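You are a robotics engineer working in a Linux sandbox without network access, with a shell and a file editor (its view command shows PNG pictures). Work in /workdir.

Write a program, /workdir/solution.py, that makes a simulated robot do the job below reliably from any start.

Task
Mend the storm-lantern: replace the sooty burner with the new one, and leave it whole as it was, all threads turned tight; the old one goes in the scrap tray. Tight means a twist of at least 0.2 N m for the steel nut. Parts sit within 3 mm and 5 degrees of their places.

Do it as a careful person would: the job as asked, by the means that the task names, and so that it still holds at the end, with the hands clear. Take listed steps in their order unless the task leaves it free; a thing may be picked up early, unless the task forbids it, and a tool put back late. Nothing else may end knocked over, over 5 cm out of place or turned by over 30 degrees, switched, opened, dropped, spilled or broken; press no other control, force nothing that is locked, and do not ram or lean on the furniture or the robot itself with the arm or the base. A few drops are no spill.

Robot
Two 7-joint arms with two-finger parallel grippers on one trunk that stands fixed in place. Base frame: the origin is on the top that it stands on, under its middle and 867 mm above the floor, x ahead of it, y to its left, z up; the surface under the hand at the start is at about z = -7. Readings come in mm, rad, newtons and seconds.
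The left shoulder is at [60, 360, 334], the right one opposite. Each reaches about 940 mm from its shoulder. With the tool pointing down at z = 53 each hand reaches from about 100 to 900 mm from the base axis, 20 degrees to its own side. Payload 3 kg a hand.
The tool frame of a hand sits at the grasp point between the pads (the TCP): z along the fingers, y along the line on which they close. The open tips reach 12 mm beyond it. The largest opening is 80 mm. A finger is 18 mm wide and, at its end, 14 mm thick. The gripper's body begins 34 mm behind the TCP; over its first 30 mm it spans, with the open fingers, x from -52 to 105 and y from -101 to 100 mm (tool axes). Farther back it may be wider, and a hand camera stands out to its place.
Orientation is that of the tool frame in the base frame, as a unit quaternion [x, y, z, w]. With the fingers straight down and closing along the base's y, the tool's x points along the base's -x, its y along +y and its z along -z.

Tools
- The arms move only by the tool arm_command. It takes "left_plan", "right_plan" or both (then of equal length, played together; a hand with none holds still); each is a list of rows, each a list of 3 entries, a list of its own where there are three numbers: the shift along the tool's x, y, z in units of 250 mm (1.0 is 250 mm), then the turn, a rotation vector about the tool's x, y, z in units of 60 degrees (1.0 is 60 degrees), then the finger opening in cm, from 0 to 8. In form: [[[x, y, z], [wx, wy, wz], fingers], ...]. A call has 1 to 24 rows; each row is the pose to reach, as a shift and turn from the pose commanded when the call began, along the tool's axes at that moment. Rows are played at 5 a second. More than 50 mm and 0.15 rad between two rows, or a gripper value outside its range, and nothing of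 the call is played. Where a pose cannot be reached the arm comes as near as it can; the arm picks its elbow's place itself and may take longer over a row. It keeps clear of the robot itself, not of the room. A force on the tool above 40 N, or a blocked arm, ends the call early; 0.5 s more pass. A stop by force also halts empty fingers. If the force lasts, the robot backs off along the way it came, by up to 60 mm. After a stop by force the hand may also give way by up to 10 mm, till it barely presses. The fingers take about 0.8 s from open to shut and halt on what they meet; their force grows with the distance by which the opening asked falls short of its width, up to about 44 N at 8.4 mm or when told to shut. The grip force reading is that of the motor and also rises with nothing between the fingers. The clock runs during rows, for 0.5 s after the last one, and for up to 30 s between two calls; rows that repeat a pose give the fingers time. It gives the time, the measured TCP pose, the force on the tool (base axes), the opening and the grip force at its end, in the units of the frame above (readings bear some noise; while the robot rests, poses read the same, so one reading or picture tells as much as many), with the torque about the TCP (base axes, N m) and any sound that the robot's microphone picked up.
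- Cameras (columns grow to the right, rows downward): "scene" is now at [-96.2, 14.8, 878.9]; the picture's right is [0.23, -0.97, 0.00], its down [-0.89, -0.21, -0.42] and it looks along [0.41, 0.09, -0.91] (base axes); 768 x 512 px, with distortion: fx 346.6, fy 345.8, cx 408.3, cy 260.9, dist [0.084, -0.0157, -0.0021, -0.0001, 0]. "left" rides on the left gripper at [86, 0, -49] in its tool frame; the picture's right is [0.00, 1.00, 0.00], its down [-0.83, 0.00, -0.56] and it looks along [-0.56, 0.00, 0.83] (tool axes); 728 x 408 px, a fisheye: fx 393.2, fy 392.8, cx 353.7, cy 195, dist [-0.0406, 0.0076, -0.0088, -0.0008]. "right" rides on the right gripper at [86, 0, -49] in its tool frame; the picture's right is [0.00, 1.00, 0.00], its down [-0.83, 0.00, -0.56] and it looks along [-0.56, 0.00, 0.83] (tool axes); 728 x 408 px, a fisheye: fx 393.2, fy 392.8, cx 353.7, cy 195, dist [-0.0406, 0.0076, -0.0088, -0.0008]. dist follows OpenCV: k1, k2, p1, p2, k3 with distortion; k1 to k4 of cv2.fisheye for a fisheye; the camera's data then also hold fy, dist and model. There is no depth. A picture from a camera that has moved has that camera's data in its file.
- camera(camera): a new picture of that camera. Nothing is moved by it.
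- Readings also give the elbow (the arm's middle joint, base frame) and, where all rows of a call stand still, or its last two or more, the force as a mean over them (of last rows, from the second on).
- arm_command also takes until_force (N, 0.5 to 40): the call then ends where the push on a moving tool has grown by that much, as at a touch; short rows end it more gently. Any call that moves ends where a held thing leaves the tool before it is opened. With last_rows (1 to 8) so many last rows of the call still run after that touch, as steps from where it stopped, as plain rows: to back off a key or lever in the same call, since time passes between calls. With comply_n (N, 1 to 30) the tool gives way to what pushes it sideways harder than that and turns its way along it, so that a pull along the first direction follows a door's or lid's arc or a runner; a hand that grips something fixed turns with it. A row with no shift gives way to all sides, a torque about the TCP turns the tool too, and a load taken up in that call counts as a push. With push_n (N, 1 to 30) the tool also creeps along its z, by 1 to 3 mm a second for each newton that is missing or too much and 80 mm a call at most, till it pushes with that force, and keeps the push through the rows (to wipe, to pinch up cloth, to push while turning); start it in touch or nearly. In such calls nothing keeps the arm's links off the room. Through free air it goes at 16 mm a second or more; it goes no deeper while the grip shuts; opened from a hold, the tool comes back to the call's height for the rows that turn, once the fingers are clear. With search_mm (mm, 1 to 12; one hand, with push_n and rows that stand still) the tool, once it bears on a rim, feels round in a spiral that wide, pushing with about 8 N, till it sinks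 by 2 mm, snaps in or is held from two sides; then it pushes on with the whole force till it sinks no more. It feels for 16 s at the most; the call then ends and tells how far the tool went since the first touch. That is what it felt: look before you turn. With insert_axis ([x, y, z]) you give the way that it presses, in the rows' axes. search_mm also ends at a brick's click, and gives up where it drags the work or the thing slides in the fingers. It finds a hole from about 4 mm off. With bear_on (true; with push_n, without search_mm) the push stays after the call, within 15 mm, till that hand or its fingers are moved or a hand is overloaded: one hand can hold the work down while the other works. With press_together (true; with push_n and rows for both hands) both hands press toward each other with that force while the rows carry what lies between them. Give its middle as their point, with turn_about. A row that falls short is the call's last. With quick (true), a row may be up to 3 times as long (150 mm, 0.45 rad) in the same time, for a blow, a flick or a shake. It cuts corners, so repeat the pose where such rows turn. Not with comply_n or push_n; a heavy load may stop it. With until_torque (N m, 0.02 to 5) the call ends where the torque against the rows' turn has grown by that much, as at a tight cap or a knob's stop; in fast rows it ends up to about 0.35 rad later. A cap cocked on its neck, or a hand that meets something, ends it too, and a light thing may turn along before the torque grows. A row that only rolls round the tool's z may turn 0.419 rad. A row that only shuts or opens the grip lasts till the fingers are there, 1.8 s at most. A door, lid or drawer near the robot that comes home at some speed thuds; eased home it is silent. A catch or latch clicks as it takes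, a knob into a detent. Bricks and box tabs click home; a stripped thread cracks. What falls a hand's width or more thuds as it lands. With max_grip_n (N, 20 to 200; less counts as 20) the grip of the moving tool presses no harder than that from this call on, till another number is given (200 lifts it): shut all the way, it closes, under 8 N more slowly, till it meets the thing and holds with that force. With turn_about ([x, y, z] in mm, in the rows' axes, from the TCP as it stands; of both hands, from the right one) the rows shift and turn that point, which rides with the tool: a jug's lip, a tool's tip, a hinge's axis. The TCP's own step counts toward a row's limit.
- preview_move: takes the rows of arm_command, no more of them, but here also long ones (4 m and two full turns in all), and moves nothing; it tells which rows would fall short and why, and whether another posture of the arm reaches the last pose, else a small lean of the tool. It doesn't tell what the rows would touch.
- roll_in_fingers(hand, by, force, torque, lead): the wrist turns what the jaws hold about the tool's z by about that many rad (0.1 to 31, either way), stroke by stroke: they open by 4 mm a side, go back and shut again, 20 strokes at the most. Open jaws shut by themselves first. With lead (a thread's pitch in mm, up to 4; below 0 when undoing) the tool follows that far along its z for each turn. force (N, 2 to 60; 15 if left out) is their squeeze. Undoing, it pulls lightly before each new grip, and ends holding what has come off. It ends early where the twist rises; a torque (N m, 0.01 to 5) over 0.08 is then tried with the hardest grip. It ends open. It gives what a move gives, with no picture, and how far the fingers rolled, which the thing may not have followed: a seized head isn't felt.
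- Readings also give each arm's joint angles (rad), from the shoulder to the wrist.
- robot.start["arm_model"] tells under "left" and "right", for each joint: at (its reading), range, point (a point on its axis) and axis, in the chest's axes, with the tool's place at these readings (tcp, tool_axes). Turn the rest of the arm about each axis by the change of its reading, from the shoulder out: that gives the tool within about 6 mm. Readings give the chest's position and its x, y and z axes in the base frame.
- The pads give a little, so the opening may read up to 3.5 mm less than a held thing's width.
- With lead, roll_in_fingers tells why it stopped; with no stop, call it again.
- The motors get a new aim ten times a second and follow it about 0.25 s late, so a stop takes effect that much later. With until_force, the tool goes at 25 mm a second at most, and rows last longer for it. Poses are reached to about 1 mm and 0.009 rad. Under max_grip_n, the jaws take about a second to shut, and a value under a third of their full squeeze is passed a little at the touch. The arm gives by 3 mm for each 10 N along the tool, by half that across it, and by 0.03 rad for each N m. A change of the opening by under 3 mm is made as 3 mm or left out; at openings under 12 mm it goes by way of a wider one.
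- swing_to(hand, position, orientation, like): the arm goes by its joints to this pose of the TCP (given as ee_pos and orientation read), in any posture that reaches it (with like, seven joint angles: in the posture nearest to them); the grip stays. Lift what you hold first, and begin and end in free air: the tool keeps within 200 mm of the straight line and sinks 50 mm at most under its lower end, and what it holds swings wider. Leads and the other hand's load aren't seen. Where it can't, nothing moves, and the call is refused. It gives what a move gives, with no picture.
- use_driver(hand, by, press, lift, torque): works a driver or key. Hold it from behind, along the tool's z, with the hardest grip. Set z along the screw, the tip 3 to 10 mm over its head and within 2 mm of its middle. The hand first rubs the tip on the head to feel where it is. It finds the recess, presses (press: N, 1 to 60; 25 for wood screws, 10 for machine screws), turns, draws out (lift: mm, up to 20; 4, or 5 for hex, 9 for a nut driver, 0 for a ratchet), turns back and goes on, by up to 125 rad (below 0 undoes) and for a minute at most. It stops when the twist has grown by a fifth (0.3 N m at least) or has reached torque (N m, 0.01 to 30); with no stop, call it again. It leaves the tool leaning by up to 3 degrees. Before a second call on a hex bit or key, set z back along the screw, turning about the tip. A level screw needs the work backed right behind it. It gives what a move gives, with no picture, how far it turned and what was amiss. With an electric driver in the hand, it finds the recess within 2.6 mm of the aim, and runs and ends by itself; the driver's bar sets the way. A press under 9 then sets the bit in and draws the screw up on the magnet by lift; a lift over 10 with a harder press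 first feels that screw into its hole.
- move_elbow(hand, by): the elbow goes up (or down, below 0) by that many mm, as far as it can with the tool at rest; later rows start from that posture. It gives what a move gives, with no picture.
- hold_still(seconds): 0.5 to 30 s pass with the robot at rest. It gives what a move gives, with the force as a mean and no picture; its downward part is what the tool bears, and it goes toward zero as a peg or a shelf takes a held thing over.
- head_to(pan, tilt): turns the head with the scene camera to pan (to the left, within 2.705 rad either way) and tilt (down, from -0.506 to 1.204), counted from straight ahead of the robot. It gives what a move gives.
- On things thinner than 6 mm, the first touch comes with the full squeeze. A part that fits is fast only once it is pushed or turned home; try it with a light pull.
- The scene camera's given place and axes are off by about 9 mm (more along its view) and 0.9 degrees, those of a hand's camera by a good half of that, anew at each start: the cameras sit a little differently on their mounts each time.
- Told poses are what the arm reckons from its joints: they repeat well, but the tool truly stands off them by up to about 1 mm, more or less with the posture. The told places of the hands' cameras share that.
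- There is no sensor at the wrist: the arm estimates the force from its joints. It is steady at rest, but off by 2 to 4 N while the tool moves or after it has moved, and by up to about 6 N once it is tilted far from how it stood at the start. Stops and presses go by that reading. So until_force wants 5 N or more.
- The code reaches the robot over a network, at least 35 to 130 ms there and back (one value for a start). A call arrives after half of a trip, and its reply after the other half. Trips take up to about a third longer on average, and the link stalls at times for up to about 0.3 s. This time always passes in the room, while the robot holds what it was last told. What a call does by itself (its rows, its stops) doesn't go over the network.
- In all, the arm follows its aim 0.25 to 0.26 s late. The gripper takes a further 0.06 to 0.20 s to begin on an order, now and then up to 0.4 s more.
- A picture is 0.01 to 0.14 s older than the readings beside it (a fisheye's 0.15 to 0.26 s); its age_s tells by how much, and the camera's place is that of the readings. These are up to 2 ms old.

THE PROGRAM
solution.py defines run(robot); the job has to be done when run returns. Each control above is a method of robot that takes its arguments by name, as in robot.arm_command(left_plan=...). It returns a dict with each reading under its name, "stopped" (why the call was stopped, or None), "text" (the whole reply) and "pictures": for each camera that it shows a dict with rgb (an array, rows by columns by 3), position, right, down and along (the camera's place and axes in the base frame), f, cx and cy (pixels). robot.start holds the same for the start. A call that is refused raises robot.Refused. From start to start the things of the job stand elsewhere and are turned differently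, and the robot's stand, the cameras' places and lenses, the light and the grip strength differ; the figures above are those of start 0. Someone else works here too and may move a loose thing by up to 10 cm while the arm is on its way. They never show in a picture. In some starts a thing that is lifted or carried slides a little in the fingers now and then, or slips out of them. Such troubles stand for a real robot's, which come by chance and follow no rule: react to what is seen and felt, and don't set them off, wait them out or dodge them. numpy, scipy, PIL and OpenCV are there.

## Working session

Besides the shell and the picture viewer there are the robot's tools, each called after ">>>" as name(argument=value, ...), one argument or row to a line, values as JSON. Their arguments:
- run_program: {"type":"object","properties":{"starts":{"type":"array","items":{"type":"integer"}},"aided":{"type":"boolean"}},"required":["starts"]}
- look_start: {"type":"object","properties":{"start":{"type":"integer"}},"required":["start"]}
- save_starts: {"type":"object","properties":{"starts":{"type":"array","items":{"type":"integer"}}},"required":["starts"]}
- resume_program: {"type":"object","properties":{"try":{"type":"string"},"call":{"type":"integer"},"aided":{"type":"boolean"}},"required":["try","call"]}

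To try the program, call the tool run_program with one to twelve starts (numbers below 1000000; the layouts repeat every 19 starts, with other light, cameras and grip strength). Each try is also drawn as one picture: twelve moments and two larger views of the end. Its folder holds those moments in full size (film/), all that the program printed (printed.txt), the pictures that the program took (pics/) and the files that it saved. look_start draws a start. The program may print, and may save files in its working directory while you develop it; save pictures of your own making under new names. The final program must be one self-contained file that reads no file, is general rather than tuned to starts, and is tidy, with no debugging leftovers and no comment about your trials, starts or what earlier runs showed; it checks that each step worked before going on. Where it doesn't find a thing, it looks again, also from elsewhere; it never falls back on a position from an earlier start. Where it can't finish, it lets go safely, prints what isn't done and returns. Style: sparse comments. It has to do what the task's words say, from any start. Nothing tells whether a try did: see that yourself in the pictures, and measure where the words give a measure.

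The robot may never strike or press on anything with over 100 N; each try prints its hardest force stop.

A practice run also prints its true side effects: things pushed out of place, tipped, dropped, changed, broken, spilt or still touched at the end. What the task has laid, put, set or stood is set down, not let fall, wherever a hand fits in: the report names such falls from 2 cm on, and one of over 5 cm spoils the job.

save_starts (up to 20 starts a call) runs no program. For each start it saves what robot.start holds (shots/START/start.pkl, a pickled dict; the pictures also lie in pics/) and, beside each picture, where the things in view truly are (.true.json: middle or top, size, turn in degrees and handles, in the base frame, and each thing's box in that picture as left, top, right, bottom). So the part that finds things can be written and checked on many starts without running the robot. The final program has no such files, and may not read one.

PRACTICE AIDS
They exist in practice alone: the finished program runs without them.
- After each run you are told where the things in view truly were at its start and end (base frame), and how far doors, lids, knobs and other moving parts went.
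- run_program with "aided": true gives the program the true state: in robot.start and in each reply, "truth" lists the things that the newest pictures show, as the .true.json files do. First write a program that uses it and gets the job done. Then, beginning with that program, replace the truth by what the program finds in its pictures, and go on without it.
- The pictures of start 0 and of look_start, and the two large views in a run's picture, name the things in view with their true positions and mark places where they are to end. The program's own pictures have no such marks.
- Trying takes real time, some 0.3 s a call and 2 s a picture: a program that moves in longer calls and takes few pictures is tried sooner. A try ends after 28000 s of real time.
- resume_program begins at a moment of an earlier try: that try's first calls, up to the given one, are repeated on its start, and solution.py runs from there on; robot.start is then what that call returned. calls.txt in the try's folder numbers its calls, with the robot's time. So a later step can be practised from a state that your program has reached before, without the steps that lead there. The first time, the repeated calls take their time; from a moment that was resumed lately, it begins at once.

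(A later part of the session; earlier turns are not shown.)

>>> run_program(
  starts=[4,8,11,16,9],
  aided=true,
)

```text
start 4: the program ran to its end; ended at 16 s after 22 calls; force stops 0; side effects: none; picture: runs/008_start4/film.png
truly, at the start (base frame, mm): red lantern tank middle [224.0, 190.0, 98.0], turned -79.0 degrees; new burner middle [189.0, 366.0, 28.0], turned -163.0 degrees; glass chimney middle [224.0, 190.0, 109.0], turned -79.0 degrees; red lantern hood middle [224.0, 190.0, 178.0], turned -79.0 degrees; steel nut middle [213.0, 244.0, 178.0], turned -79.0 degrees; steel nut middle [235.0, 136.0, 178.0], turned -79.0 degrees; sooty burner middle [224.0, 190.0, 67.0], turned -79.0 degrees; scrap top [214.0, 3.0, 9.0], turned -108.0 degrees; soda maker head middle [722.0, -142.0, 322.0], turned to 80.0 degrees (shut 0.0, open 80.0); nut cracker lever middle [659.0, 186.0, 202.0], turned to -75.0 degrees (shut -75.0, open 4.0); soda bottle middle [553.0, -28.0, 96.0], turned -88.0 degrees; gas button middle [777.0, -140.0, 330.0], slid to -0.0 (shut 0.0, open 5.0); pressing cup middle [666.0, 456.0, 198.0], slid to 82.0 (shut 0.0, open 82.0); pecan middle [565.0, 42.0, 6.0], turned -8.0 degrees; soda maker middle [714.0, -143.0, 161.0], turned -88.0 degrees; pecan middle [563.0, 97.0, 6.0], turned -8.0 degrees
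truly, at the end (base frame, mm): red lantern tank middle [224.0, 190.0, 98.0], turned -79.0 degrees; new burner middle [189.0, 366.0, 28.0], turned -163.0 degrees; glass chimney middle [224.0, 190.0, 109.0], turned -79.0 degrees; red lantern hood middle [224.0, 190.0, 178.0], turned -79.0 degrees; steel nut middle [213.0, 244.0, 178.0], turned -79.0 degrees; steel nut middle [235.0, 136.0, 178.0], turned -79.0 degrees; sooty burner middle [224.0, 190.0, 67.0], turned -79.0 degrees; scrap top [214.0, 3.0, 9.0], turned -108.0 degrees; filter tap middle [574.0, -368.0, 183.0], turned to 0.0 degrees (shut 0.0, open 90.0); mug middle [437.0, -279.0, 42.0], turned -68.0 degrees; soda maker head middle [722.0, -142.0, 322.0], turned to 80.0 degrees (shut 0.0, open 80.0); filter top middle [714.0, -363.0, 346.0], turned -88.0 degrees; wiping cloth middle [296.0, -320.0, -1.0], its own corners [[215.0, -239.0, 2.0], [215.0, -396.0, -1.0], [372.0, -398.0, 1.0], [372.0, -241.0, -1.0]], 100% lying open; water jug middle [389.0, -464.0, 71.0], turned 62.0 degrees; soda bottle middle [553.0, -28.0, 96.0], turned -88.0 degrees; filter crock middle [691.0, -364.0, 216.0], turned -88.0 degrees
truly, parts that move: soda maker head turns from 0 (shut) to 80 (open) degrees: 80 at the start, 80 to 80 on the way, 80 at the end; nut cracker lever turns from -75 (shut) to 4 (open) degrees: -75 at the start, -75 to -75 on the way, -75 at the end; gas button slides from 0 (shut) to 5 (open) mm: -0 at the start, -0 to -0 on the way, -0 at the end; pressing cup slides from 0 (shut) to 82 (open) mm: 82 at the start, 82 to 82 on the way, 82 at the end; filter tap turns from 0 (shut) to 90 (open) degrees: 0 at the start, 0 to 0 on the way, 0 at the end
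 and 0.192 rad; no clear posture reaches the last pose from here)
left 15.5 [101.2 719.9 429.5] q [-0.663, -0.791, -0.59, 2.395, -0.408, 1.454, -1.054] el [-107.1, 288.0, 605.0] [-1.6, -0.3, -0.3] []
(100, 720, 430) 90 0 8 rows 0.4s right hand would fall short: row 6, 7, 8 (row 6: the arm would meet the other arm; short by 118.0 mm and 0.244 rad; no clear posture reaches the last pose from here)
(100, 720, 430) 0 0 8 rows 0.5s right hand would fall short: row 6, 7, 8 (row 6: the arm would meet the other arm; short by 125.0 mm and 0.087 rad; no clear posture reaches the last pose from here)
(100, 720, 430) 90 -20 8 rows 0.5s right hand would fall short: row 6, 7, 8 (row 6: the arm would meet the other arm; short by 116.0 mm and 0.262 rad; no clear posture reaches the last pose from here)
(100, 720, 430) 90 -40 8 rows 0.5s right hand would fall short: row 6, 7, 8 (row 6: the arm would meet the other arm; short by 112.0 mm and 0.279 rad; no clear posture reaches the last pose from here)

start 8: the program ran to its end; ended at 15 s after 22 calls; force stops 0; side effects: none; picture: runs/008_start8/film.png
truly, at the start (base frame, mm): red lantern tank middle [276.0, 38.0, 99.0], turned -91.0 degrees; new burner middle [171.0, 290.0, 29.0], turned 152.0 degrees; glass chimney middle [276.0, 38.0, 110.0], turned -91.0 degrees; red lantern hood middle [276.0, 38.0, 179.0], turned -91.0 degrees; steel nut middle [276.0, 93.0, 179.0], turned -91.0 degrees; steel nut middle [275.0, -17.0, 179.0], turned -91.0 degrees; sooty burner middle [276.0, 38.0, 68.0], turned -91.0 degrees; scrap top [331.0, -131.0, 10.0], turned -83.0 degrees; nut cracker lever middle [645.0, 214.0, 203.0], turned to -75.0 degrees (shut -75.0, open 4.0); filter top middle [747.0, -328.0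, 347.0], turned -83.0 degrees; soda maker head middle [735.0, -108.0, 323.0], turned to 80.0 degrees (shut 0.0, open 80.0); filter tap middle [608.0, -345.0, 184.0], turned to 0.0 degrees (shut 0.0, open 90.0); pressing cup middle [628.0, 484.0, 199.0], slid to 82.0 (shut 0.0, open 82.0); gas button middle [790.0, -101.0, 331.0], slid to -0.0 (shut 0.0, open 5.0); filter crock middle [724.0, -331.0, 217.0], turned -83.0 degrees; tumbler middle [584.0, 348.0, 40.0], turned -83.0 degrees
truly, at the end (base frame, mm): red lantern tank middle [276.0, 38.0, 99.0], turned -91.0 degrees; new burner middle [171.0, 290.0, 29.0], turned 152.0 degrees; glass chimney middle [276.0, 38.0, 110.0], turned -91.0 degrees; red lantern hood middle [276.0, 38.0, 179.0], turned -91.0 degrees; steel nut middle [276.0, 93.0, 179.0], turned -91.0 degrees; steel nut middle [275.0, -17.0, 179.0], turned -91.0 degrees; sooty burner middle [276.0, 38.0, 68.0], turned -91.0 degrees; scrap top [331.0, -131.0, 10.0], turned -83.0 degrees; filter tap middle [608.0, -345.0, 184.0], turned to 0.0 degrees (shut 0.0, open 90.0); mug middle [464.0, -268.0, 43.0], turned -63.0 degrees; scrap tray middle [331.0, -131.0, 17.0], turned -83.0 degrees; wiping cloth middle [326.0, -321.0, 0.0], its own corners [[238.0, -247.0, 3.0], [252.0, -404.0, 0.0], [409.0, -392.0, 2.0], [395.0, -236.0, 0.0]], 100% lying open; water jug middle [432.0, -456.0, 72.0], turned 67.0 degrees; soda maker head middle [735.0, -108.0, 323.0], turned to 80.0 degrees (shut 0.0, open 80.0); filter top middle [747.0, -328.0, 347.0], turned -83.0 degrees; soda bottle middle [557.0, -8.0, 97.0], turned -83.0 degrees
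truly, parts that move: nut cracker lever turns from -75 (shut) to 4 (open) degrees: -75 at the start, -75 to -75 on the way, -75 at the end; soda maker head turns from 0 (shut) to 80 (open) degrees: 80 at the start, 80 to 80 on the way, 80 at the end; filter tap turns from 0 (shut) to 90 (open) degrees: 0 at the start, 0 to 0 on the way, 0 at the end; pressing cup slides from 0 (shut) to 82 (open) mm: 82 at the start, 82 to 82 on the way, 82 at the end; gas button slides from 0 (shut) to 5 (open) mm: -0 at the start, -0 to -0 on the way, -0 at the end
52.0 mm and 0.157 rad; no clear posture reaches the last pose from here)
left 14.5 [101.7 720.3 429.5] q [-0.38, -0.951, -0.745, 2.368, -0.585, 1.573, -0.874] el [-166.9, 329.1, 567.0] [0.5, 1.2, -1.7] []
(100, 720, 430) 90 0 7 rows 0.4s right hand would fall short: row 5, 6, 7 (row 5: the arm would meet the other arm; short by 96.0 mm and 0.227 rad; no clear posture reaches the last pose from here)
(100, 720, 430) 0 0 7 rows 0.4s right hand would fall short: row 5, 6, 7 (row 5: the arm would meet the other arm; short by 94.0 mm and 0.07 rad; no clear posture reaches the last pose from here)
(100, 720, 430) 90 -20 7 rows 0.4s right hand would fall short: row 5, 6, 7 (row 5: the arm would meet the other arm; short by 89.0 mm and 0.227 rad; no clear posture reaches the last pose from here)
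(100, 720, 430) 90 -40 7 rows 0.4s right hand would fall short: row 5, 6, 7 (row 5: the arm would meet the other arm; short by 78.0 mm and 0.227 rad; no clear posture reaches the last pose from here)

start 11: the program ran to its end; ended at 19 s after 16 calls; force stops 0; side effects: none; picture: runs/008_start11/film.png
truly, at the start (base frame, mm): red lantern tank middle [260.0, 55.0, 98.0], turned -79.0 degrees; new burner middle [366.0, 315.0, 12.0], turned -12.0 degrees; glass chimney middle [260.0, 55.0, 109.0], turned -79.0 degrees; red lantern hood middle [260.0, 55.0, 178.0], turned -79.0 degrees; steel nut middle [250.0, 109.0, 178.0], turned -79.0 degrees; steel nut middle [271.0, 1.0, 178.0], turned -79.0 degrees; sooty burner middle [260.0, 55.0, 67.0], turned -79.0 degrees; scrap top [309.0, -89.0, 9.0], turned -84.0 degrees; soda maker head middle [738.0, -80.0, 322.0], turned to 80.0 degrees (shut 0.0, open 80.0); filter top middle [753.0, -300.0, 346.0], turned -82.0 degrees; gas button middle [793.0, -73.0, 331.0], slid to -0.0 (shut 0.0, open 5.0); filter tap middle [615.0, -320.0, 183.0], turned to 0.0 degrees (shut 0.0, open 90.0); filter crock middle [731.0, -303.0, 216.0], turned -82.0 degrees; nut cracker lever middle [642.0, 239.0, 202.0], turned to -75.0 degrees (shut -75.0, open 4.0); soda maker middle [730.0, -81.0, 161.0], turned -82.0 degrees; filter stand middle [761.0, -299.0, 69.0], turned -82.0 degrees
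truly, at the end (base frame, mm): red lantern tank middle [260.0, 55.0, 98.0], turned -79.0 degrees; new burner middle [366.0, 315.0, 12.0], turned -12.0 degrees; glass chimney middle [260.0, 55.0, 109.0], turned -79.0 degrees; red lantern hood middle [260.0, 55.0, 178.0], turned -79.0 degrees; steel nut middle [250.0, 109.0, 178.0], turned -79.0 degrees; steel nut middle [271.0, 1.0, 178.0], turned -79.0 degrees; sooty burner middle [260.0, 55.0, 67.0], turned -79.0 degrees; scrap top [309.0, -89.0, 9.0], turned -84.0 degrees; soda bottle middle [558.0, 16.0, 96.0], turned -82.0 degrees; scrap tray middle [309.0, -89.0, 16.0], turned -84.0 degrees; lantern work board middle [247.0, 150.0, 1.0], turned -84.0 degrees; mug middle [469.0, -246.0, 42.0], turned -62.0 degrees; soda maker head middle [738.0, -80.0, 322.0], turned to 80.0 degrees (shut 0.0, open 80.0); nut cracker lever middle [642.0, 239.0, 202.0], turned to -75.0 degrees (shut -75.0, open 4.0); pecan middle [556.0, 142.0, 7.0], turned -2.0 degrees; pecan middle [600.0, 148.0, 7.0], turned -2.0 degrees
truly, parts that move: soda maker head turns from 0 (shut) to 80 (open) degrees: 80 at the start, 80 to 80 on the way, 80 at the end; gas button slides from 0 (shut) to 5 (open) mm: -0 at the start, -0 to -0 on the way, -0 at the end; filter tap turns from 0 (shut) to 90 (open) degrees: 0 at the start, 0 to 0 on the way, 0 at the end; nut cracker lever turns from -75 (shut) to 4 (open) degrees: -75 at the start, -75 to -75 on the way, -75 at the end; pressing cup slides from 0 (shut) to 82 (open) mm: 82 at the start, 82 to 82 on the way, 82 at the end
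, 0.213, 1.815, 0.236] el [10.9, 349.0, 657.2] [-0.9, -0.4, 1.6] []
[[ -0.     1.     0.   340.  ]
 [  0.26   0.    -0.97   0.  ]
 [ -0.97   0.    -0.26 330.  ]
 [  0.     0.     0.     1.  ]] [[  1.    -0.     0.   340.  ]
 [ -0.    -0.26   0.97  -6.76]
 [ -0.    -0.97  -0.26 331.81]
 [  0.     0.     0.     1.  ]]
right 7.2 [ 379.8 -249.6  390. ] q [0.499, -0.71, -0.136, 2.566, -0.096, 1.283, -1.15] el [-61.1, -438.9, 627.0] [1.3, 0.1, -1.1] []
left 11.4 [340.1  -0.  330.2] q [0.644, -0.41, 0.035, 2.765, 1.895, 0.922, -2.374] el [17.8, 388.0, 657.0] [1.1, 2.8, 1.7] []
left 12.8 [340.1   0.1 330.1] q [0.642, -0.41, 0.035, 2.765, 1.895, 0.922, -2.372] el [17.8, 388.0, 657.0] [0.9, 2.8, 1.6] []
right 16.3 [340.3 -64.3 347.2] q [1.663, -1.258, -1.194, 3.005, 0.311, 0.038, -3.053] el [162.9, -643.1, 460.1] [1.0, 0.0, 1.1] []
1 rows 0.1s every row is in reach
right 18.7 [339.7  -6.9 331.7] q [1.99, -1.23, -1.312, 2.925, 0.293, -0.194, -3.056] el [250.9, -592.9, 458.9] [0.2, -0.4, 1.1] []

start 16: the program ran to its end; ended at 15 s after 22 calls; force stops 0; side effects: none; picture: runs/008_start16/film.png
truly, at the start (base frame, mm): red lantern tank middle [293.0, 372.0, 100.0], turned -96.0 degrees; new burner middle [438.0, 532.0, 21.0], turned -75.0 degrees; glass chimney middle [293.0, 372.0, 111.0], turned -96.0 degrees; red lantern hood middle [293.0, 372.0, 180.0], turned -96.0 degrees; steel nut middle [299.0, 427.0, 180.0], turned -96.0 degrees; steel nut middle [287.0, 317.0, 180.0], turned -96.0 degrees; sooty burner middle [293.0, 372.0, 69.0], turned -96.0 degrees; scrap top [302.0, 125.0, 11.0], turned -96.0 degrees; soda maker head middle [699.0, -4.0, 324.0], turned to 80.0 degrees (shut 0.0, open 80.0); gas button middle [753.0,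 -12.0, 332.0], slid to -0.0 (shut 0.0, open 5.0); soda bottle middle [553.0, 139.0, 98.0], turned -99.0 degrees; nut cracker lever middle [697.0, 330.0, 204.0], turned to -75.0 degrees (shut -75.0, open 4.0); soda maker middle [691.0, -3.0, 163.0], turned -99.0 degrees; filter top middle [651.0, -220.0, 348.0], turned -99.0 degrees; filter tap middle [513.0, -199.0, 185.0], turned to 0.0 degrees (shut 0.0, open 90.0); pecan middle [579.0, 206.0, 8.0], turned -19.0 degrees
truly, at the end (base frame, mm): red lantern tank middle [293.0, 372.0, 100.0], turned -96.0 degrees; new burner middle [438.0, 532.0, 21.0], turned -75.0 degrees; glass chimney middle [293.0, 372.0, 111.0], turned -96.0 degrees; red lantern hood middle [293.0, 372.0, 180.0], turned -96.0 degrees; steel nut middle [299.0, 427.0, 180.0], turned -96.0 degrees; steel nut middle [287.0, 317.0, 180.0], turned -96.0 degrees; sooty burner middle [293.0, 372.0, 69.0], turned -96.0 degrees; scrap top [302.0, 125.0, 11.0], turned -96.0 degrees; filter tap middle [513.0, -199.0, 185.0], turned to 0.0 degrees (shut 0.0, open 90.0); wind-up lamp switch middle [437.0, -369.0, 131.0], turned to -11.0 degrees (shut -11.0, open 11.0); filter top middle [651.0, -220.0, 348.0], turned -99.0 degrees; water jug middle [313.0, -259.0, 73.0], turned 51.0 degrees; filter crock middle [629.0, -216.0, 218.0], turned -99.0 degrees; wind-up lamp middle [432.0, -399.0, 63.0], turned -99.0 degrees; mug middle [394.0, -87.0, 44.0], turned -79.0 degrees; wiping cloth middle [248.0, -101.0, 1.0], its own corners [[183.0, -7.0, 4.0], [154.0, -161.0, 1.0], [309.0, -192.0, 3.0], [337.0, -37.0, 1.0]], 100% lying open
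truly, parts that move: soda maker head turns from 0 (shut) to 80 (open) degrees: 80 at the start, 80 to 80 on the way, 80 at the end; gas button slides from 0 (shut) to 5 (open) mm: -0 at the start, -0 to -0 on the way, -0 at the end; nut cracker lever turns from -75 (shut) to 4 (open) degrees: -75 at the start, -75 to -75 on the way, -75 at the end; filter tap turns from 0 (shut) to 90 (open) degrees: 0 at the start, 0 to 0 on the way, 0 at the end; wind-up lamp switch turns from -11 (shut) to 11 (open) degrees: -11 at the start, -11 to -11 on the way, -11 at the end
the arm is stretched; short by 112.0 mm and 0.244 rad; no clear posture reaches the last pose from here)
left 15.1 [ 99.6 721.1 430.6] q [-0.546, -0.848, -0.663, 2.381, -0.48, 1.497, -0.986] el [-131.9, 303.0, 591.8] [0.9, 2.0, 0.4] []
(100, 720, 430) 90 0 9 rows 0.4s right hand would fall short: row 5, 6, 7, 8, 9 (row 5: the arm is stretched; short by 27.0 mm and 0.052 rad; no clear posture reaches the last pose from here)
(100, 720, 430) 0 0 9 rows 0.4s right hand would fall short: row 5, 6, 7, 8, 9 (row 5: the arm is stretched; short by 26.0 mm and 0.017 rad; no clear posture reaches the last pose from here)
(100, 720, 430) 90 -20 9 rows 0.4s right hand would fall short: row 6, 7, 8, 9 (row 6: the arm is stretched; short by 66.0 mm and 0.122 rad; no clear posture reaches the last pose from here)
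(100, 720, 430) 90 -40 9 rows 0.4s right hand would fall short: row 7, 8, 9 (row 7: the arm is stretched; short by 112.0 mm and 0.244 rad; no clear posture reaches the last pose from here)

start 9: the program ran to its end; ended at 8 s after 7 calls; force stops 0; side effects: none; picture: runs/008_start9/film.png
truly, at the start (base frame, mm): red lantern tank middle [219.0, -134.0, 95.0], turned -65.0 degrees; new burner middle [150.0, 46.0, 25.0], turned -78.0 degrees; glass chimney middle [219.0, -134.0, 106.0], turned -65.0 degrees; red lantern hood middle [219.0, -134.0, 175.0], turned -65.0 degrees; steel nut middle [196.0, -85.0, 175.0], turned -65.0 degrees; steel nut middle [243.0, -184.0, 175.0], turned -65.0 degrees; sooty burner middle [219.0, -134.0, 64.0], turned -65.0 degrees; scrap top [311.0, -290.0, 6.0], turned -148.0 degrees; nut cracker lever middle [638.0, -40.0, 199.0], turned to -75.0 degrees (shut -75.0, open 4.0); mug middle [519.0, -540.0, 39.0], turned -56.0 degrees; filter tap middle [671.0, -598.0, 180.0], turned to 0.0 degrees (shut 0.0, open 90.0); wiping cloth middle [389.0, -610.0, -4.0], its own corners [[293.0, -548.0, -1.0], [326.0, -701.0, -4.0], [480.0, -670.0, -2.0], [446.0, -517.0, -4.0]], 100% lying open; soda bottle middle [579.0, -271.0, 93.0], turned -76.0 degrees; pressing cup middle [589.0, 226.0, 195.0], slid to 82.0 (shut 0.0, open 82.0); soda maker head middle [768.0, -347.0, 319.0], turned to 80.0 degrees (shut 0.0, open 80.0); water jug middle [510.0, -731.0, 68.0], turned 74.0 degrees
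truly, at the end (base frame, mm): red lantern tank middle [219.0, -134.0, 95.0], turned -65.0 degrees; new burner middle [150.0, 46.0, 25.0], turned -78.0 degrees; glass chimney middle [219.0, -134.0, 106.0], turned -65.0 degrees; red lantern hood middle [219.0, -134.0, 175.0], turned -65.0 degrees; steel nut middle [196.0, -85.0, 175.0], turned -65.0 degrees; steel nut middle [243.0, -184.0, 175.0], turned -65.0 degrees; sooty burner middle [219.0, -134.0, 64.0], turned -65.0 degrees; scrap top [311.0, -290.0, 6.0], turned -148.0 degrees; coffee bean jar middle [320.0, 499.0, 43.0], turned -76.0 degrees; scrap tray middle [311.0, -290.0, 13.0], turned -148.0 degrees; soda bottle middle [579.0, -271.0, 93.0], turned -76.0 degrees; nut cracker lever middle [638.0, -40.0, 199.0], turned to -75.0 degrees (shut -75.0, open 4.0); lantern work board middle [237.0, -208.0, -3.0], turned -74.0 degrees; coffee caddy middle [215.0, 380.0, 35.0], turned -76.0 degrees; grounds tin middle [526.0, 489.0, 28.0], turned -76.0 degrees; pressing cup middle [589.0, 226.0, 195.0], slid to 82.0 (shut 0.0, open 82.0)
truly, parts that move: nut cracker lever turns from -75 (shut) to 4 (open) degrees: -75 at the start, -75 to -75 on the way, -75 at the end; filter tap turns from 0 (shut) to 90 (open) degrees: 0 at the start, 0 to 0 on the way, 0 at the end; pressing cup slides from 0 (shut) to 82 (open) mm: 82 at the start, 82 to 82 on the way, 82 at the end; soda maker head turns from 0 (shut) to 80 (open) degrees: 80 at the start, 80 to 80 on the way, 80 at the end
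left 2.6 [343.7 230.  389.9] q [0.459, -0.4, -0.136, 2.304, 0.148, 1.789, 0.344] el [22.3, 390.8, 657.1] [3.7, 0.0, 0.2] []
right 5.2 [ 344.4 -229.5  390. ] q [-0.258, -0.443, 0.49, 2.283, 0.279, 1.852, 0.12] el [2.9, -305.2, 651.0] [-1.0, -2.3, 0.9] []
left 7.5 [343.5 519.8 390.2] q [0.237, -0.424, -0.529, 2.26, -0.321, 1.841, -0.178] el [6.1, 416.0, 651.1] [-0.1, -0.2, 0.6] []
```

```bash
cd /workdir; ls runs | tail -5; for s in 4 11; do echo == $s; cat runs/008_start$s/printed.txt | cut -c1-260 | sed 's/  */ /g'; done
```

```text
008_start11
008_start16
008_start4
008_start8
008_start9
== 4
right 2.4 [ 344. -230. 391.2] q [0.422, -0.391, -0.103, 2.295, 0.154, 1.799, 0.328] el [23.1, -386.0, 656.9] [0.0, 0.8, -1.2] []
left 5.1 [344. 230. 390.3] q [-0.106, -0.417, 0.36, 2.288, 0.25, 1.834, 0.168] el [6.0, 325.2, 653.8] [-2.3, -0.6, 0.2] []
left 7.5 [344.1 520.3 390. ] q [-0.382, -0.358, 0.007, 2.271, -0.206, 1.784, -0.367] el [29.0, 347.1, 659.0] [-2.7, -1.1, -0.8] []
left 9.3 [329.6 589.8 429.8] q [-0.429, -0.674, -0.215, 2.431, -0.134, 1.37, -0.574] el [-69.0, 320.0, 631.1] [-0.5, -0.3, -2.4] []
(330, 590, 430) 90 0 8 rows 0.4s right hand would fall short: row 6, 7, 8 (row 6: the arm would meet the other arm; short by 95.0 mm and 0.209 rad; no clear posture reaches the last pose from here)
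(330, 590, 430) 0 0 8 rows 0.4s right hand would fall short: row 6, 7, 8 (row 6: the arm would meet the other arm; short by 107.0 mm and 0.087 rad; no clear posture reaches the last pose from here)
(330, 590, 430) 90 -20 8 rows 0.5s right hand would fall short: row 6, 7, 8 (row 6: the arm would meet the other arm; short by 98.0 mm and 0.227 rad; no clear posture reaches the last pose from here)
(330, 590, 430) 90 -40 8 rows 0.5s right hand would fall short: row 6, 7, 8 (row 6: the arm would meet the other arm; short by 95.0 mm and 0.244 rad; no clear posture reaches the last pose from here)
left 11.5 [420.1 419.3 480.7] q [-0.295, -0.614, 0.098, 2.272, 0.054, 1.478, -0.222] el [-47.9, 319.0, 640.0] [-1.5, 0.2, -1.0] []
(420, 420, 480) 90 0 8 rows 0.8s right hand would fall short: row 6, 7, 8 (row 6: the arm would meet the other arm; short by 77.0 mm and 0.157 rad; no clear posture reaches the last pose from here)
(420, 420, 480) 0 0 8 rows 0.4s right hand would fall short: row 6, 7, 8 (row 6: the arm would meet the other arm; short by 93.0 mm and 0.07 rad; no clear posture reaches the last pose from here)
(420, 420, 480) 90 -20 8 rows 0.4s right hand would fall short: row 6, 7, 8 (row 6: the arm would meet the other arm; short by 83.0 mm and 0.192 rad; no clear posture reaches the last pose from here)
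(420, 420, 480) 90 -40 8 rows 0.4s right hand would fall short: row 6, 7, 8 (row 6: the arm would meet the other arm; short by 83.0 mm and 0.192 rad; no clear posture reaches the last pose from here)
left 15.5 [101.2 719.9 429.5] q [-0.663, -0.791, -0.59, 2.395, -0.408, 1.454, -1.054] el [-107.1, 288.0, 605.0] [-1.6, -0.3, -0.3] []
(100, 720, 430) 90 0 8 rows 0.4s right hand would fall short: row 6, 7, 8 (row 6: the arm would meet the other arm; short by 118.0 mm and 0.244 rad; no clear posture reaches the last pose from here)
(100, 720, 430) 0 0 8 rows 0.5s right hand would fall short: row 6, 7, 8 (row 6: the arm would meet the other arm; short by 125.0 mm and 0.087 rad; no clear posture reaches the last pose from here)
(100, 720, 430) 90 -20 8 rows 0.5s right hand would fall short: row 6, 7, 8 (row 6: the arm would meet the other arm; short by 116.0 mm and 0.262 rad; no clear posture reaches the last pose from here)
(100, 720, 430) 90 -40 8 rows 0.5s right hand would fall short: row 6, 7, 8 (row 6: the arm would meet the other arm; short by 112.0 mm and 0.279 rad; no clear posture reaches the last pose from here)
 
== 11
right 2.2 [ 344. -229.2 390.3] q [0.236, -0.394, 0.063, 2.299, 0.188, 1.801, 0.281] el [14.9, -366.1, 657.0] [-0.1, -0.1, -0.3] []
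left 3.9 [343.8 229.2 390.2] q [0.091, -0.398, 0.19, 2.295, 0.213, 1.815, 0.236] el [10.9, 349.0, 657.2] [-0.9, -0.4, 1.6] []
[[ -0. 1. 0. 340. ]
 [ 0.26 0. -0.97 0. ]
 [ -0.97 0. -0.26 330. ]
 [ 0. 0. 0. 1. ]] [[ 1. -0. 0. 340. ]
 [ -0. -0.26 0.97 -6.76]
 [ -0. -0.97 -0.26 331.81]
 [ 0. 0. 0. 1. ]]
right 7.2 [ 379.8 -249.6 390. ] q [0.499, -0.71, -0.136, 2.566, -0.096, 1.283, -1.15] el [-61.1, -438.9, 627.0] [1.3, 0.1, -1.1] []
left 11.4 [340.1 -0. 330.2] q [0.644, -0.41, 0.035, 2.765, 1.895, 0.922, -2.374] el [17.8, 388.0, 657.0] [1.1, 2.8, 1.7] []
left 12.8 [340.1 0.1 330.1] q [0.642, -0.41, 0.035, 2.765, 1.895, 0.922, -2.372] el [17.8, 388.0, 657.0] [0.9, 2.8, 1.6] []
right 16.3 [340.3 -64.3 347.2] q [1.663, -1.258, -1.194, 3.005, 0.311, 0.038, -3.053] el [162.9, -643.1, 460.1] [1.0, 0.0, 1.1] []
1 rows 0.1s every row is in reach
right 18.7 [339.7 -6.9 331.7] q [1.99, -1.23, -1.312, 2.925, 0.293, -0.194, -3.056] el [250.9, -592.9, 458.9] [0.2, -0.4, 1.1] []
 
```

```bash
cd /workdir && ls -la . dev runs && cat dev/vis0.py
```

```text
.:
total 60
drwxr-xr-x  8 agent agent  4096 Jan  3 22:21 .
drwxr-xr-x 22 root  root   4096 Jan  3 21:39 ..
-rw-r--r--  1 agent agent   625 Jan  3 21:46 crop.py
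drwxr-xr-x  2 agent agent  4096 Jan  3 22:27 dev
-rw-r--r--  1 agent agent   799 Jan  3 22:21 lm.py
-rw-r--r--  1 agent agent   597 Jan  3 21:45 mont.py
drwxr-xr-x  2 agent agent  4096 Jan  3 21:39 pics
drwxr-xr-x 13 agent agent  4096 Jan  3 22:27 runs
drwxr-xr-x 40 agent agent  4096 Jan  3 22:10 shots
-rw-r--r--  1 agent agent 11258 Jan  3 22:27 solution.py
drwxr-xr-x  3 agent agent  4096 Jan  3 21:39 start0
-rw-r--r--  1 agent agent   722 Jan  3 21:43 summ.py
drwxr-xr-x  2 agent agent  4096 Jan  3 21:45 v

dev:
total 64
drwxr-xr-x 2 agent agent 4096 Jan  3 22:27 .
drwxr-xr-x 8 agent agent 4096 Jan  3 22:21 ..
-rw-r--r-- 1 agent agent 1590 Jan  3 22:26 dims.pkl
-rw-r--r-- 1 agent agent 3989 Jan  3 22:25 dims.py
-rw-r--r-- 1 agent agent  894 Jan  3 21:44 e1.py
-rw-r--r-- 1 agent agent 1111 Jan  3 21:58 e2.py
-rw-r--r-- 1 agent agent 7138 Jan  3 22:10 e3.py
-rw-r--r-- 1 agent agent 4522 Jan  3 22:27 e4.py
-rw-r--r-- 1 agent agent 3886 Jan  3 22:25 fitdims.py
-rw-r--r-- 1 agent agent 3187 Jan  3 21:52 lib0.py
-rw-r--r-- 1 agent agent 4207 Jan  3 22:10 lib1.py
-rw-r--r-- 1 agent agent 6736 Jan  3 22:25 vis0.py

runs:
total 52
drwxr-xr-x 13 agent agent 4096 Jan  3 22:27 .
drwxr-xr-x  8 agent agent 4096 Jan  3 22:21 ..
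drwxr-xr-x  4 agent agent 4096 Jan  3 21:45 002_start1
drwxr-xr-x  4 agent agent 4096 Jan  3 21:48 003_start1
drwxr-xr-x  4 agent agent 4096 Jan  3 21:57 004_start1
drwxr-xr-x  4 agent agent 4096 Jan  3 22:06 005_start1
drwxr-xr-x  4 agent agent 4096 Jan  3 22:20 007_start1
drwxr-xr-x  4 agent agent 4096 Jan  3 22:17 007_start14
drwxr-xr-x  4 agent agent 4096 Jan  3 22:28 008_start11
drwxr-xr-x  4 agent agent 4096 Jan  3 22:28 008_start16
drwxr-xr-x  4 agent agent 4096 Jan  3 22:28 008_start4
drwxr-xr-x  4 agent agent 4096 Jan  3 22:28 008_start8
drwxr-xr-x  4 agent agent 4096 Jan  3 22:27 008_start9
import numpy as np, cv2
from scipy.spatial import ConvexHull
from scipy.spatial.transform import Rotation as Rot
from scipy.ndimage import gaussian_filter1d

def frame(p=(0, 0, 0), turn=(0, 0, 0)):
    T = np.eye(4); T[:3, :3] = cv2.Rodrigues(np.radians(np.array(turn, float)))[0]; T[:3, 3] = p
    return T
def carry(T, P): return np.asarray(P, float) @ T[:3, :3].T + T[:3, 3]
inv = np.linalg.inv
def unit(v): return v / (np.linalg.norm(v, axis=-1, keepdims=True) + 1e-12)
def told_pose(pic):
    T = frame(pic['position']); T[:3, :3] = Rot.from_matrix(np.array([pic['right'], pic['down'], pic['along']]).T).as_matrix()
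    return T

class Mount:
    def __init__(s, T): s.pose = T
class View:
    def __init__(s, pic, tool, mount, width=None):
        s.pic, s.tool, s.mount, s.width = pic, tool, mount, width
        s.rgb = cv2.GaussianBlur(pic['rgb'].astype(np.float32), (0, 0), 0.6)
    @property
    def pose(s): return s.tool @ s.mount.pose
    def project(s, P):
        c = carry(inv(s.pose), P); p = s.pic; k = p['dist']
        if p['model'] == 'fisheye':
            r = np.hypot(c[..., 0], c[..., 1]) + 1e-9; t = np.minimum(np.arctan2(r, c[..., 2]), 1.4)
            g = t * (1 + k[0] * t**2 + k[1] * t**4 + k[2] * t**6 + k[3] * t**8) / r
            x, y = c[..., 0] * g, c[..., 1] * g
        else:
            a, b = c[..., 0] / c[..., 2], c[..., 1] / c[..., 2]; r = a * a + b * b
            g = 1 + k[0] * r + k[1] * r * r + k[4] * r**3
            x = a * g + 2 * k[2] * a * b + k[3] * (r + 2 * a * a); y = b * g + k[2] * (r + 2 * b * b) + 2 * k[3] * a * b
        return np.stack([p['f'] * x + p['cx'], p['fy'] * y + p['cy']], -1)
    def sees(s, uv, m=3):
        h, w = s.rgb.shape[:2]
        return (uv[..., 0] > m) & (uv[..., 0] < w - 1 - m) & (uv[..., 1] > m) & (uv[..., 1] < h - 1 - m)
    def sample(s, uv):
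        uv = uv.astype(np.float32)
        return cv2.remap(s.rgb, uv[..., 0], uv[..., 1], cv2.INTER_LINEAR, borderMode=cv2.BORDER_REPLICATE)

FAST = [False]
class Solid:
    def __init__(s, pts, paint, rough=None):
        s.pts, s.paint = np.array(pts, float), paint
        s.mid = s.pts.mean(0); s.size = np.linalg.norm(s.pts - s.mid, axis=1).max()
        s.faces = None
        if not FAST[0] and np.ptp(s.pts, axis=0).min() > 0.01 and paint != 'glass':
            s.faces = np.unique(ConvexHull(s.pts if rough is None else rough).equations.round(4), axis=0)
    def cut(s, P, eye):
        hit = np.zeros(len(P), bool); front = hit.copy()
        d = unit(eye - P)
        near = np.linalg.norm(np.cross(s.mid - P, d), axis=1) < s.size
        if s.faces is not None and near.any():
            b = d[near] @ s.faces[:, :3].T
            t = -(P[near] @ s.faces[:, :3].T + s.faces[:, 3]) / (b + 1e-12)
            leave = np.where(b > 0, t, 1e9).min(1)
            hit[near] = np.where(b < 0, t, -1e9).max(1) < leave - 0.05
            front[near] = leave > 0.4
        return hit & front, hit & ~front
def lathe(paint, *prof, x=0., y=0.):
    a = np.radians(np.arange(0, 360, 5))
    pts = np.array([np.c_[x + r * np.cos(a), y + r * np.sin(a), z + 0 * a] for r, z in prof])
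    return Solid(pts.reshape(-1, 3), paint, pts[:, ::4].reshape(-1, 3))
def box(paint, xs, ys, zs): return Solid([(x, y, z) for x in xs for y in ys for z in zs], paint)

class Body:
    def __init__(s, solids, pose): s.solids, s.pose = solids, pose

def outline(view, body, others, gap=4.):
    eye = carry(inv(body.pose), view.pose[:3, 3]); out = []
    for k, so in enumerate(body.solids):
        if so.paint is None: continue
        w = unit(so.mid - eye); u = unit(np.cross(w, [0.3, 0.5, 0.8])); d = so.pts - eye
        if (d @ w).min() < 5: continue
        flat = np.c_[d @ u, d @ np.cross(w, u)] / (d @ w)[:, None] * view.pic['f']
        i = cv2.convexHull(flat.astype(np.float32), returnPoints=False).ravel(); j = np.roll(i, -1)
        arc = np.r_[0, np.cumsum(np.linalg.norm(flat[j] - flat[i], axis=1))]
        n = int(np.clip(arc[-1] / gap, 10, 120))
        at = np.interp((np.arange(n) + 0.5) / n * arc[-1], arc, np.arange(len(arc)))
        e = at.astype(int); t = (at - e)[:, None]
        out.append((so.pts[i[e]] * (1 - t) + so.pts[j[e]] * t, unit(so.pts[j[e]] - so.pts[i[e]]), np.full(n, so.paint), np.c_[np.full(n, k), i[e], j[e], t]))
    if not out: return None
    P, D, paint, idx = (np.concatenate(x) for x in zip(*out))
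    W = carry(body.pose, P); uv = view.project(W); ok = view.sees(uv)
    for o in others:
        Q, e = carry(inv(o.pose), W), carry(inv(o.pose), view.pose[:3, 3])
        for so in o.solids:
            hidden, backed = so.cut(Q, e)
            ok &= ~hidden & ~(backed & (paint == so.paint))
    t = unit(view.project(carry(body.pose, P + 0.1 * D)) - uv)
    nrm = np.c_[t[:, 1], -t[:, 0]] * np.linalg.det(body.pose)
    return P[ok], uv[ok], nrm[ok], paint[ok], idx[ok]

# weights on the relative step in R, G, B from outside to inside; weight of any step
CUES = {'red': (1, -1, 0, 0), 'dark': (-.33, -.33, -.33, 0), 'white': (.2, .3, .5, 0), 'brass': (0, 1, -1, 0.15), 'steel': (0, 0, 0, 1), 'top': (0, 0, 0, 1), 'post': (0, 0, 0, 1),
        'glass': (-4, 0, 4, 0), 'blue': (-1, 0, 1, 0), 'inner': (0, -1, 0, 0), 'any': (0, 0, 0, 1), 'soot': (-1, 0, 0, 0)}
def responses(view, uv, nrm, paint, reach):
    s = np.arange(-reach - 3, reach + 3.01, 0.5)
    tan = np.c_[-nrm[:, 1], nrm[:, 0]]
    line = uv[:, None] + nrm[:, None] * s[None, :, None]
    prof = sum(view.sample(line + k * tan[:, None]) for k in (-1.2, 0, 1.2)) / 3
    g = -6 * gaussian_filter1d(prof, 1.2, axis=1, order=1) / (gaussian_filter1d(prof, 10, axis=1) + 12)
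    c = np.array([CUES[p] for p in paint])
    r = np.maximum((g * c[:, None, :3]).sum(2) + c[:, 3:] * np.sqrt((g**2).mean(2)), 0)
    return s, r
def targets(s, r, sigma):
    peak = np.zeros_like(r, bool); peak[:, 1:-1] = (r[:, 1:-1] >= r[:, :-2]) & (r[:, 1:-1] > r[:, 2:])
    q = r**2 / (r**2 + 0.15**2)
    v = peak * q * np.exp(-0.5 * (s / sigma)**2)
    k = np.clip(v.argmax(1), 1, len(s) - 2); i = np.arange(len(r))
    a, b, c = r[i, k - 1], r[i, k], r[i, k + 1]
    return s[k] + 0.25 * np.clip((c - a) / (2 * b - a - c + 1e-9), -1, 1), v[i, k]

def draw(view, bodies, others=None, sc=2):
    im = cv2.resize(view.pic['rgb'], None, fx=sc, fy=sc, interpolation=cv2.INTER_CUBIC)
    for b in bodies:
        o = outline(view, b, others or bodies)
        if o is None or not len(o[0]): continue
        d, w = targets(*responses(view, o[1], o[2], o[3], 4), 1.2)
        for p, ww in zip(o[1], w):
            cv2.circle(im, tuple(np.round(((p + .5) * sc - .5) * 8).astype(int)), 8, (0, 255, 0) if ww > .4 else (0, 200, 255), -1, cv2.LINE_AA, 3)
    return im[::-1, ::-1].copy() if view.pic['model'] == 'fisheye' else im
```

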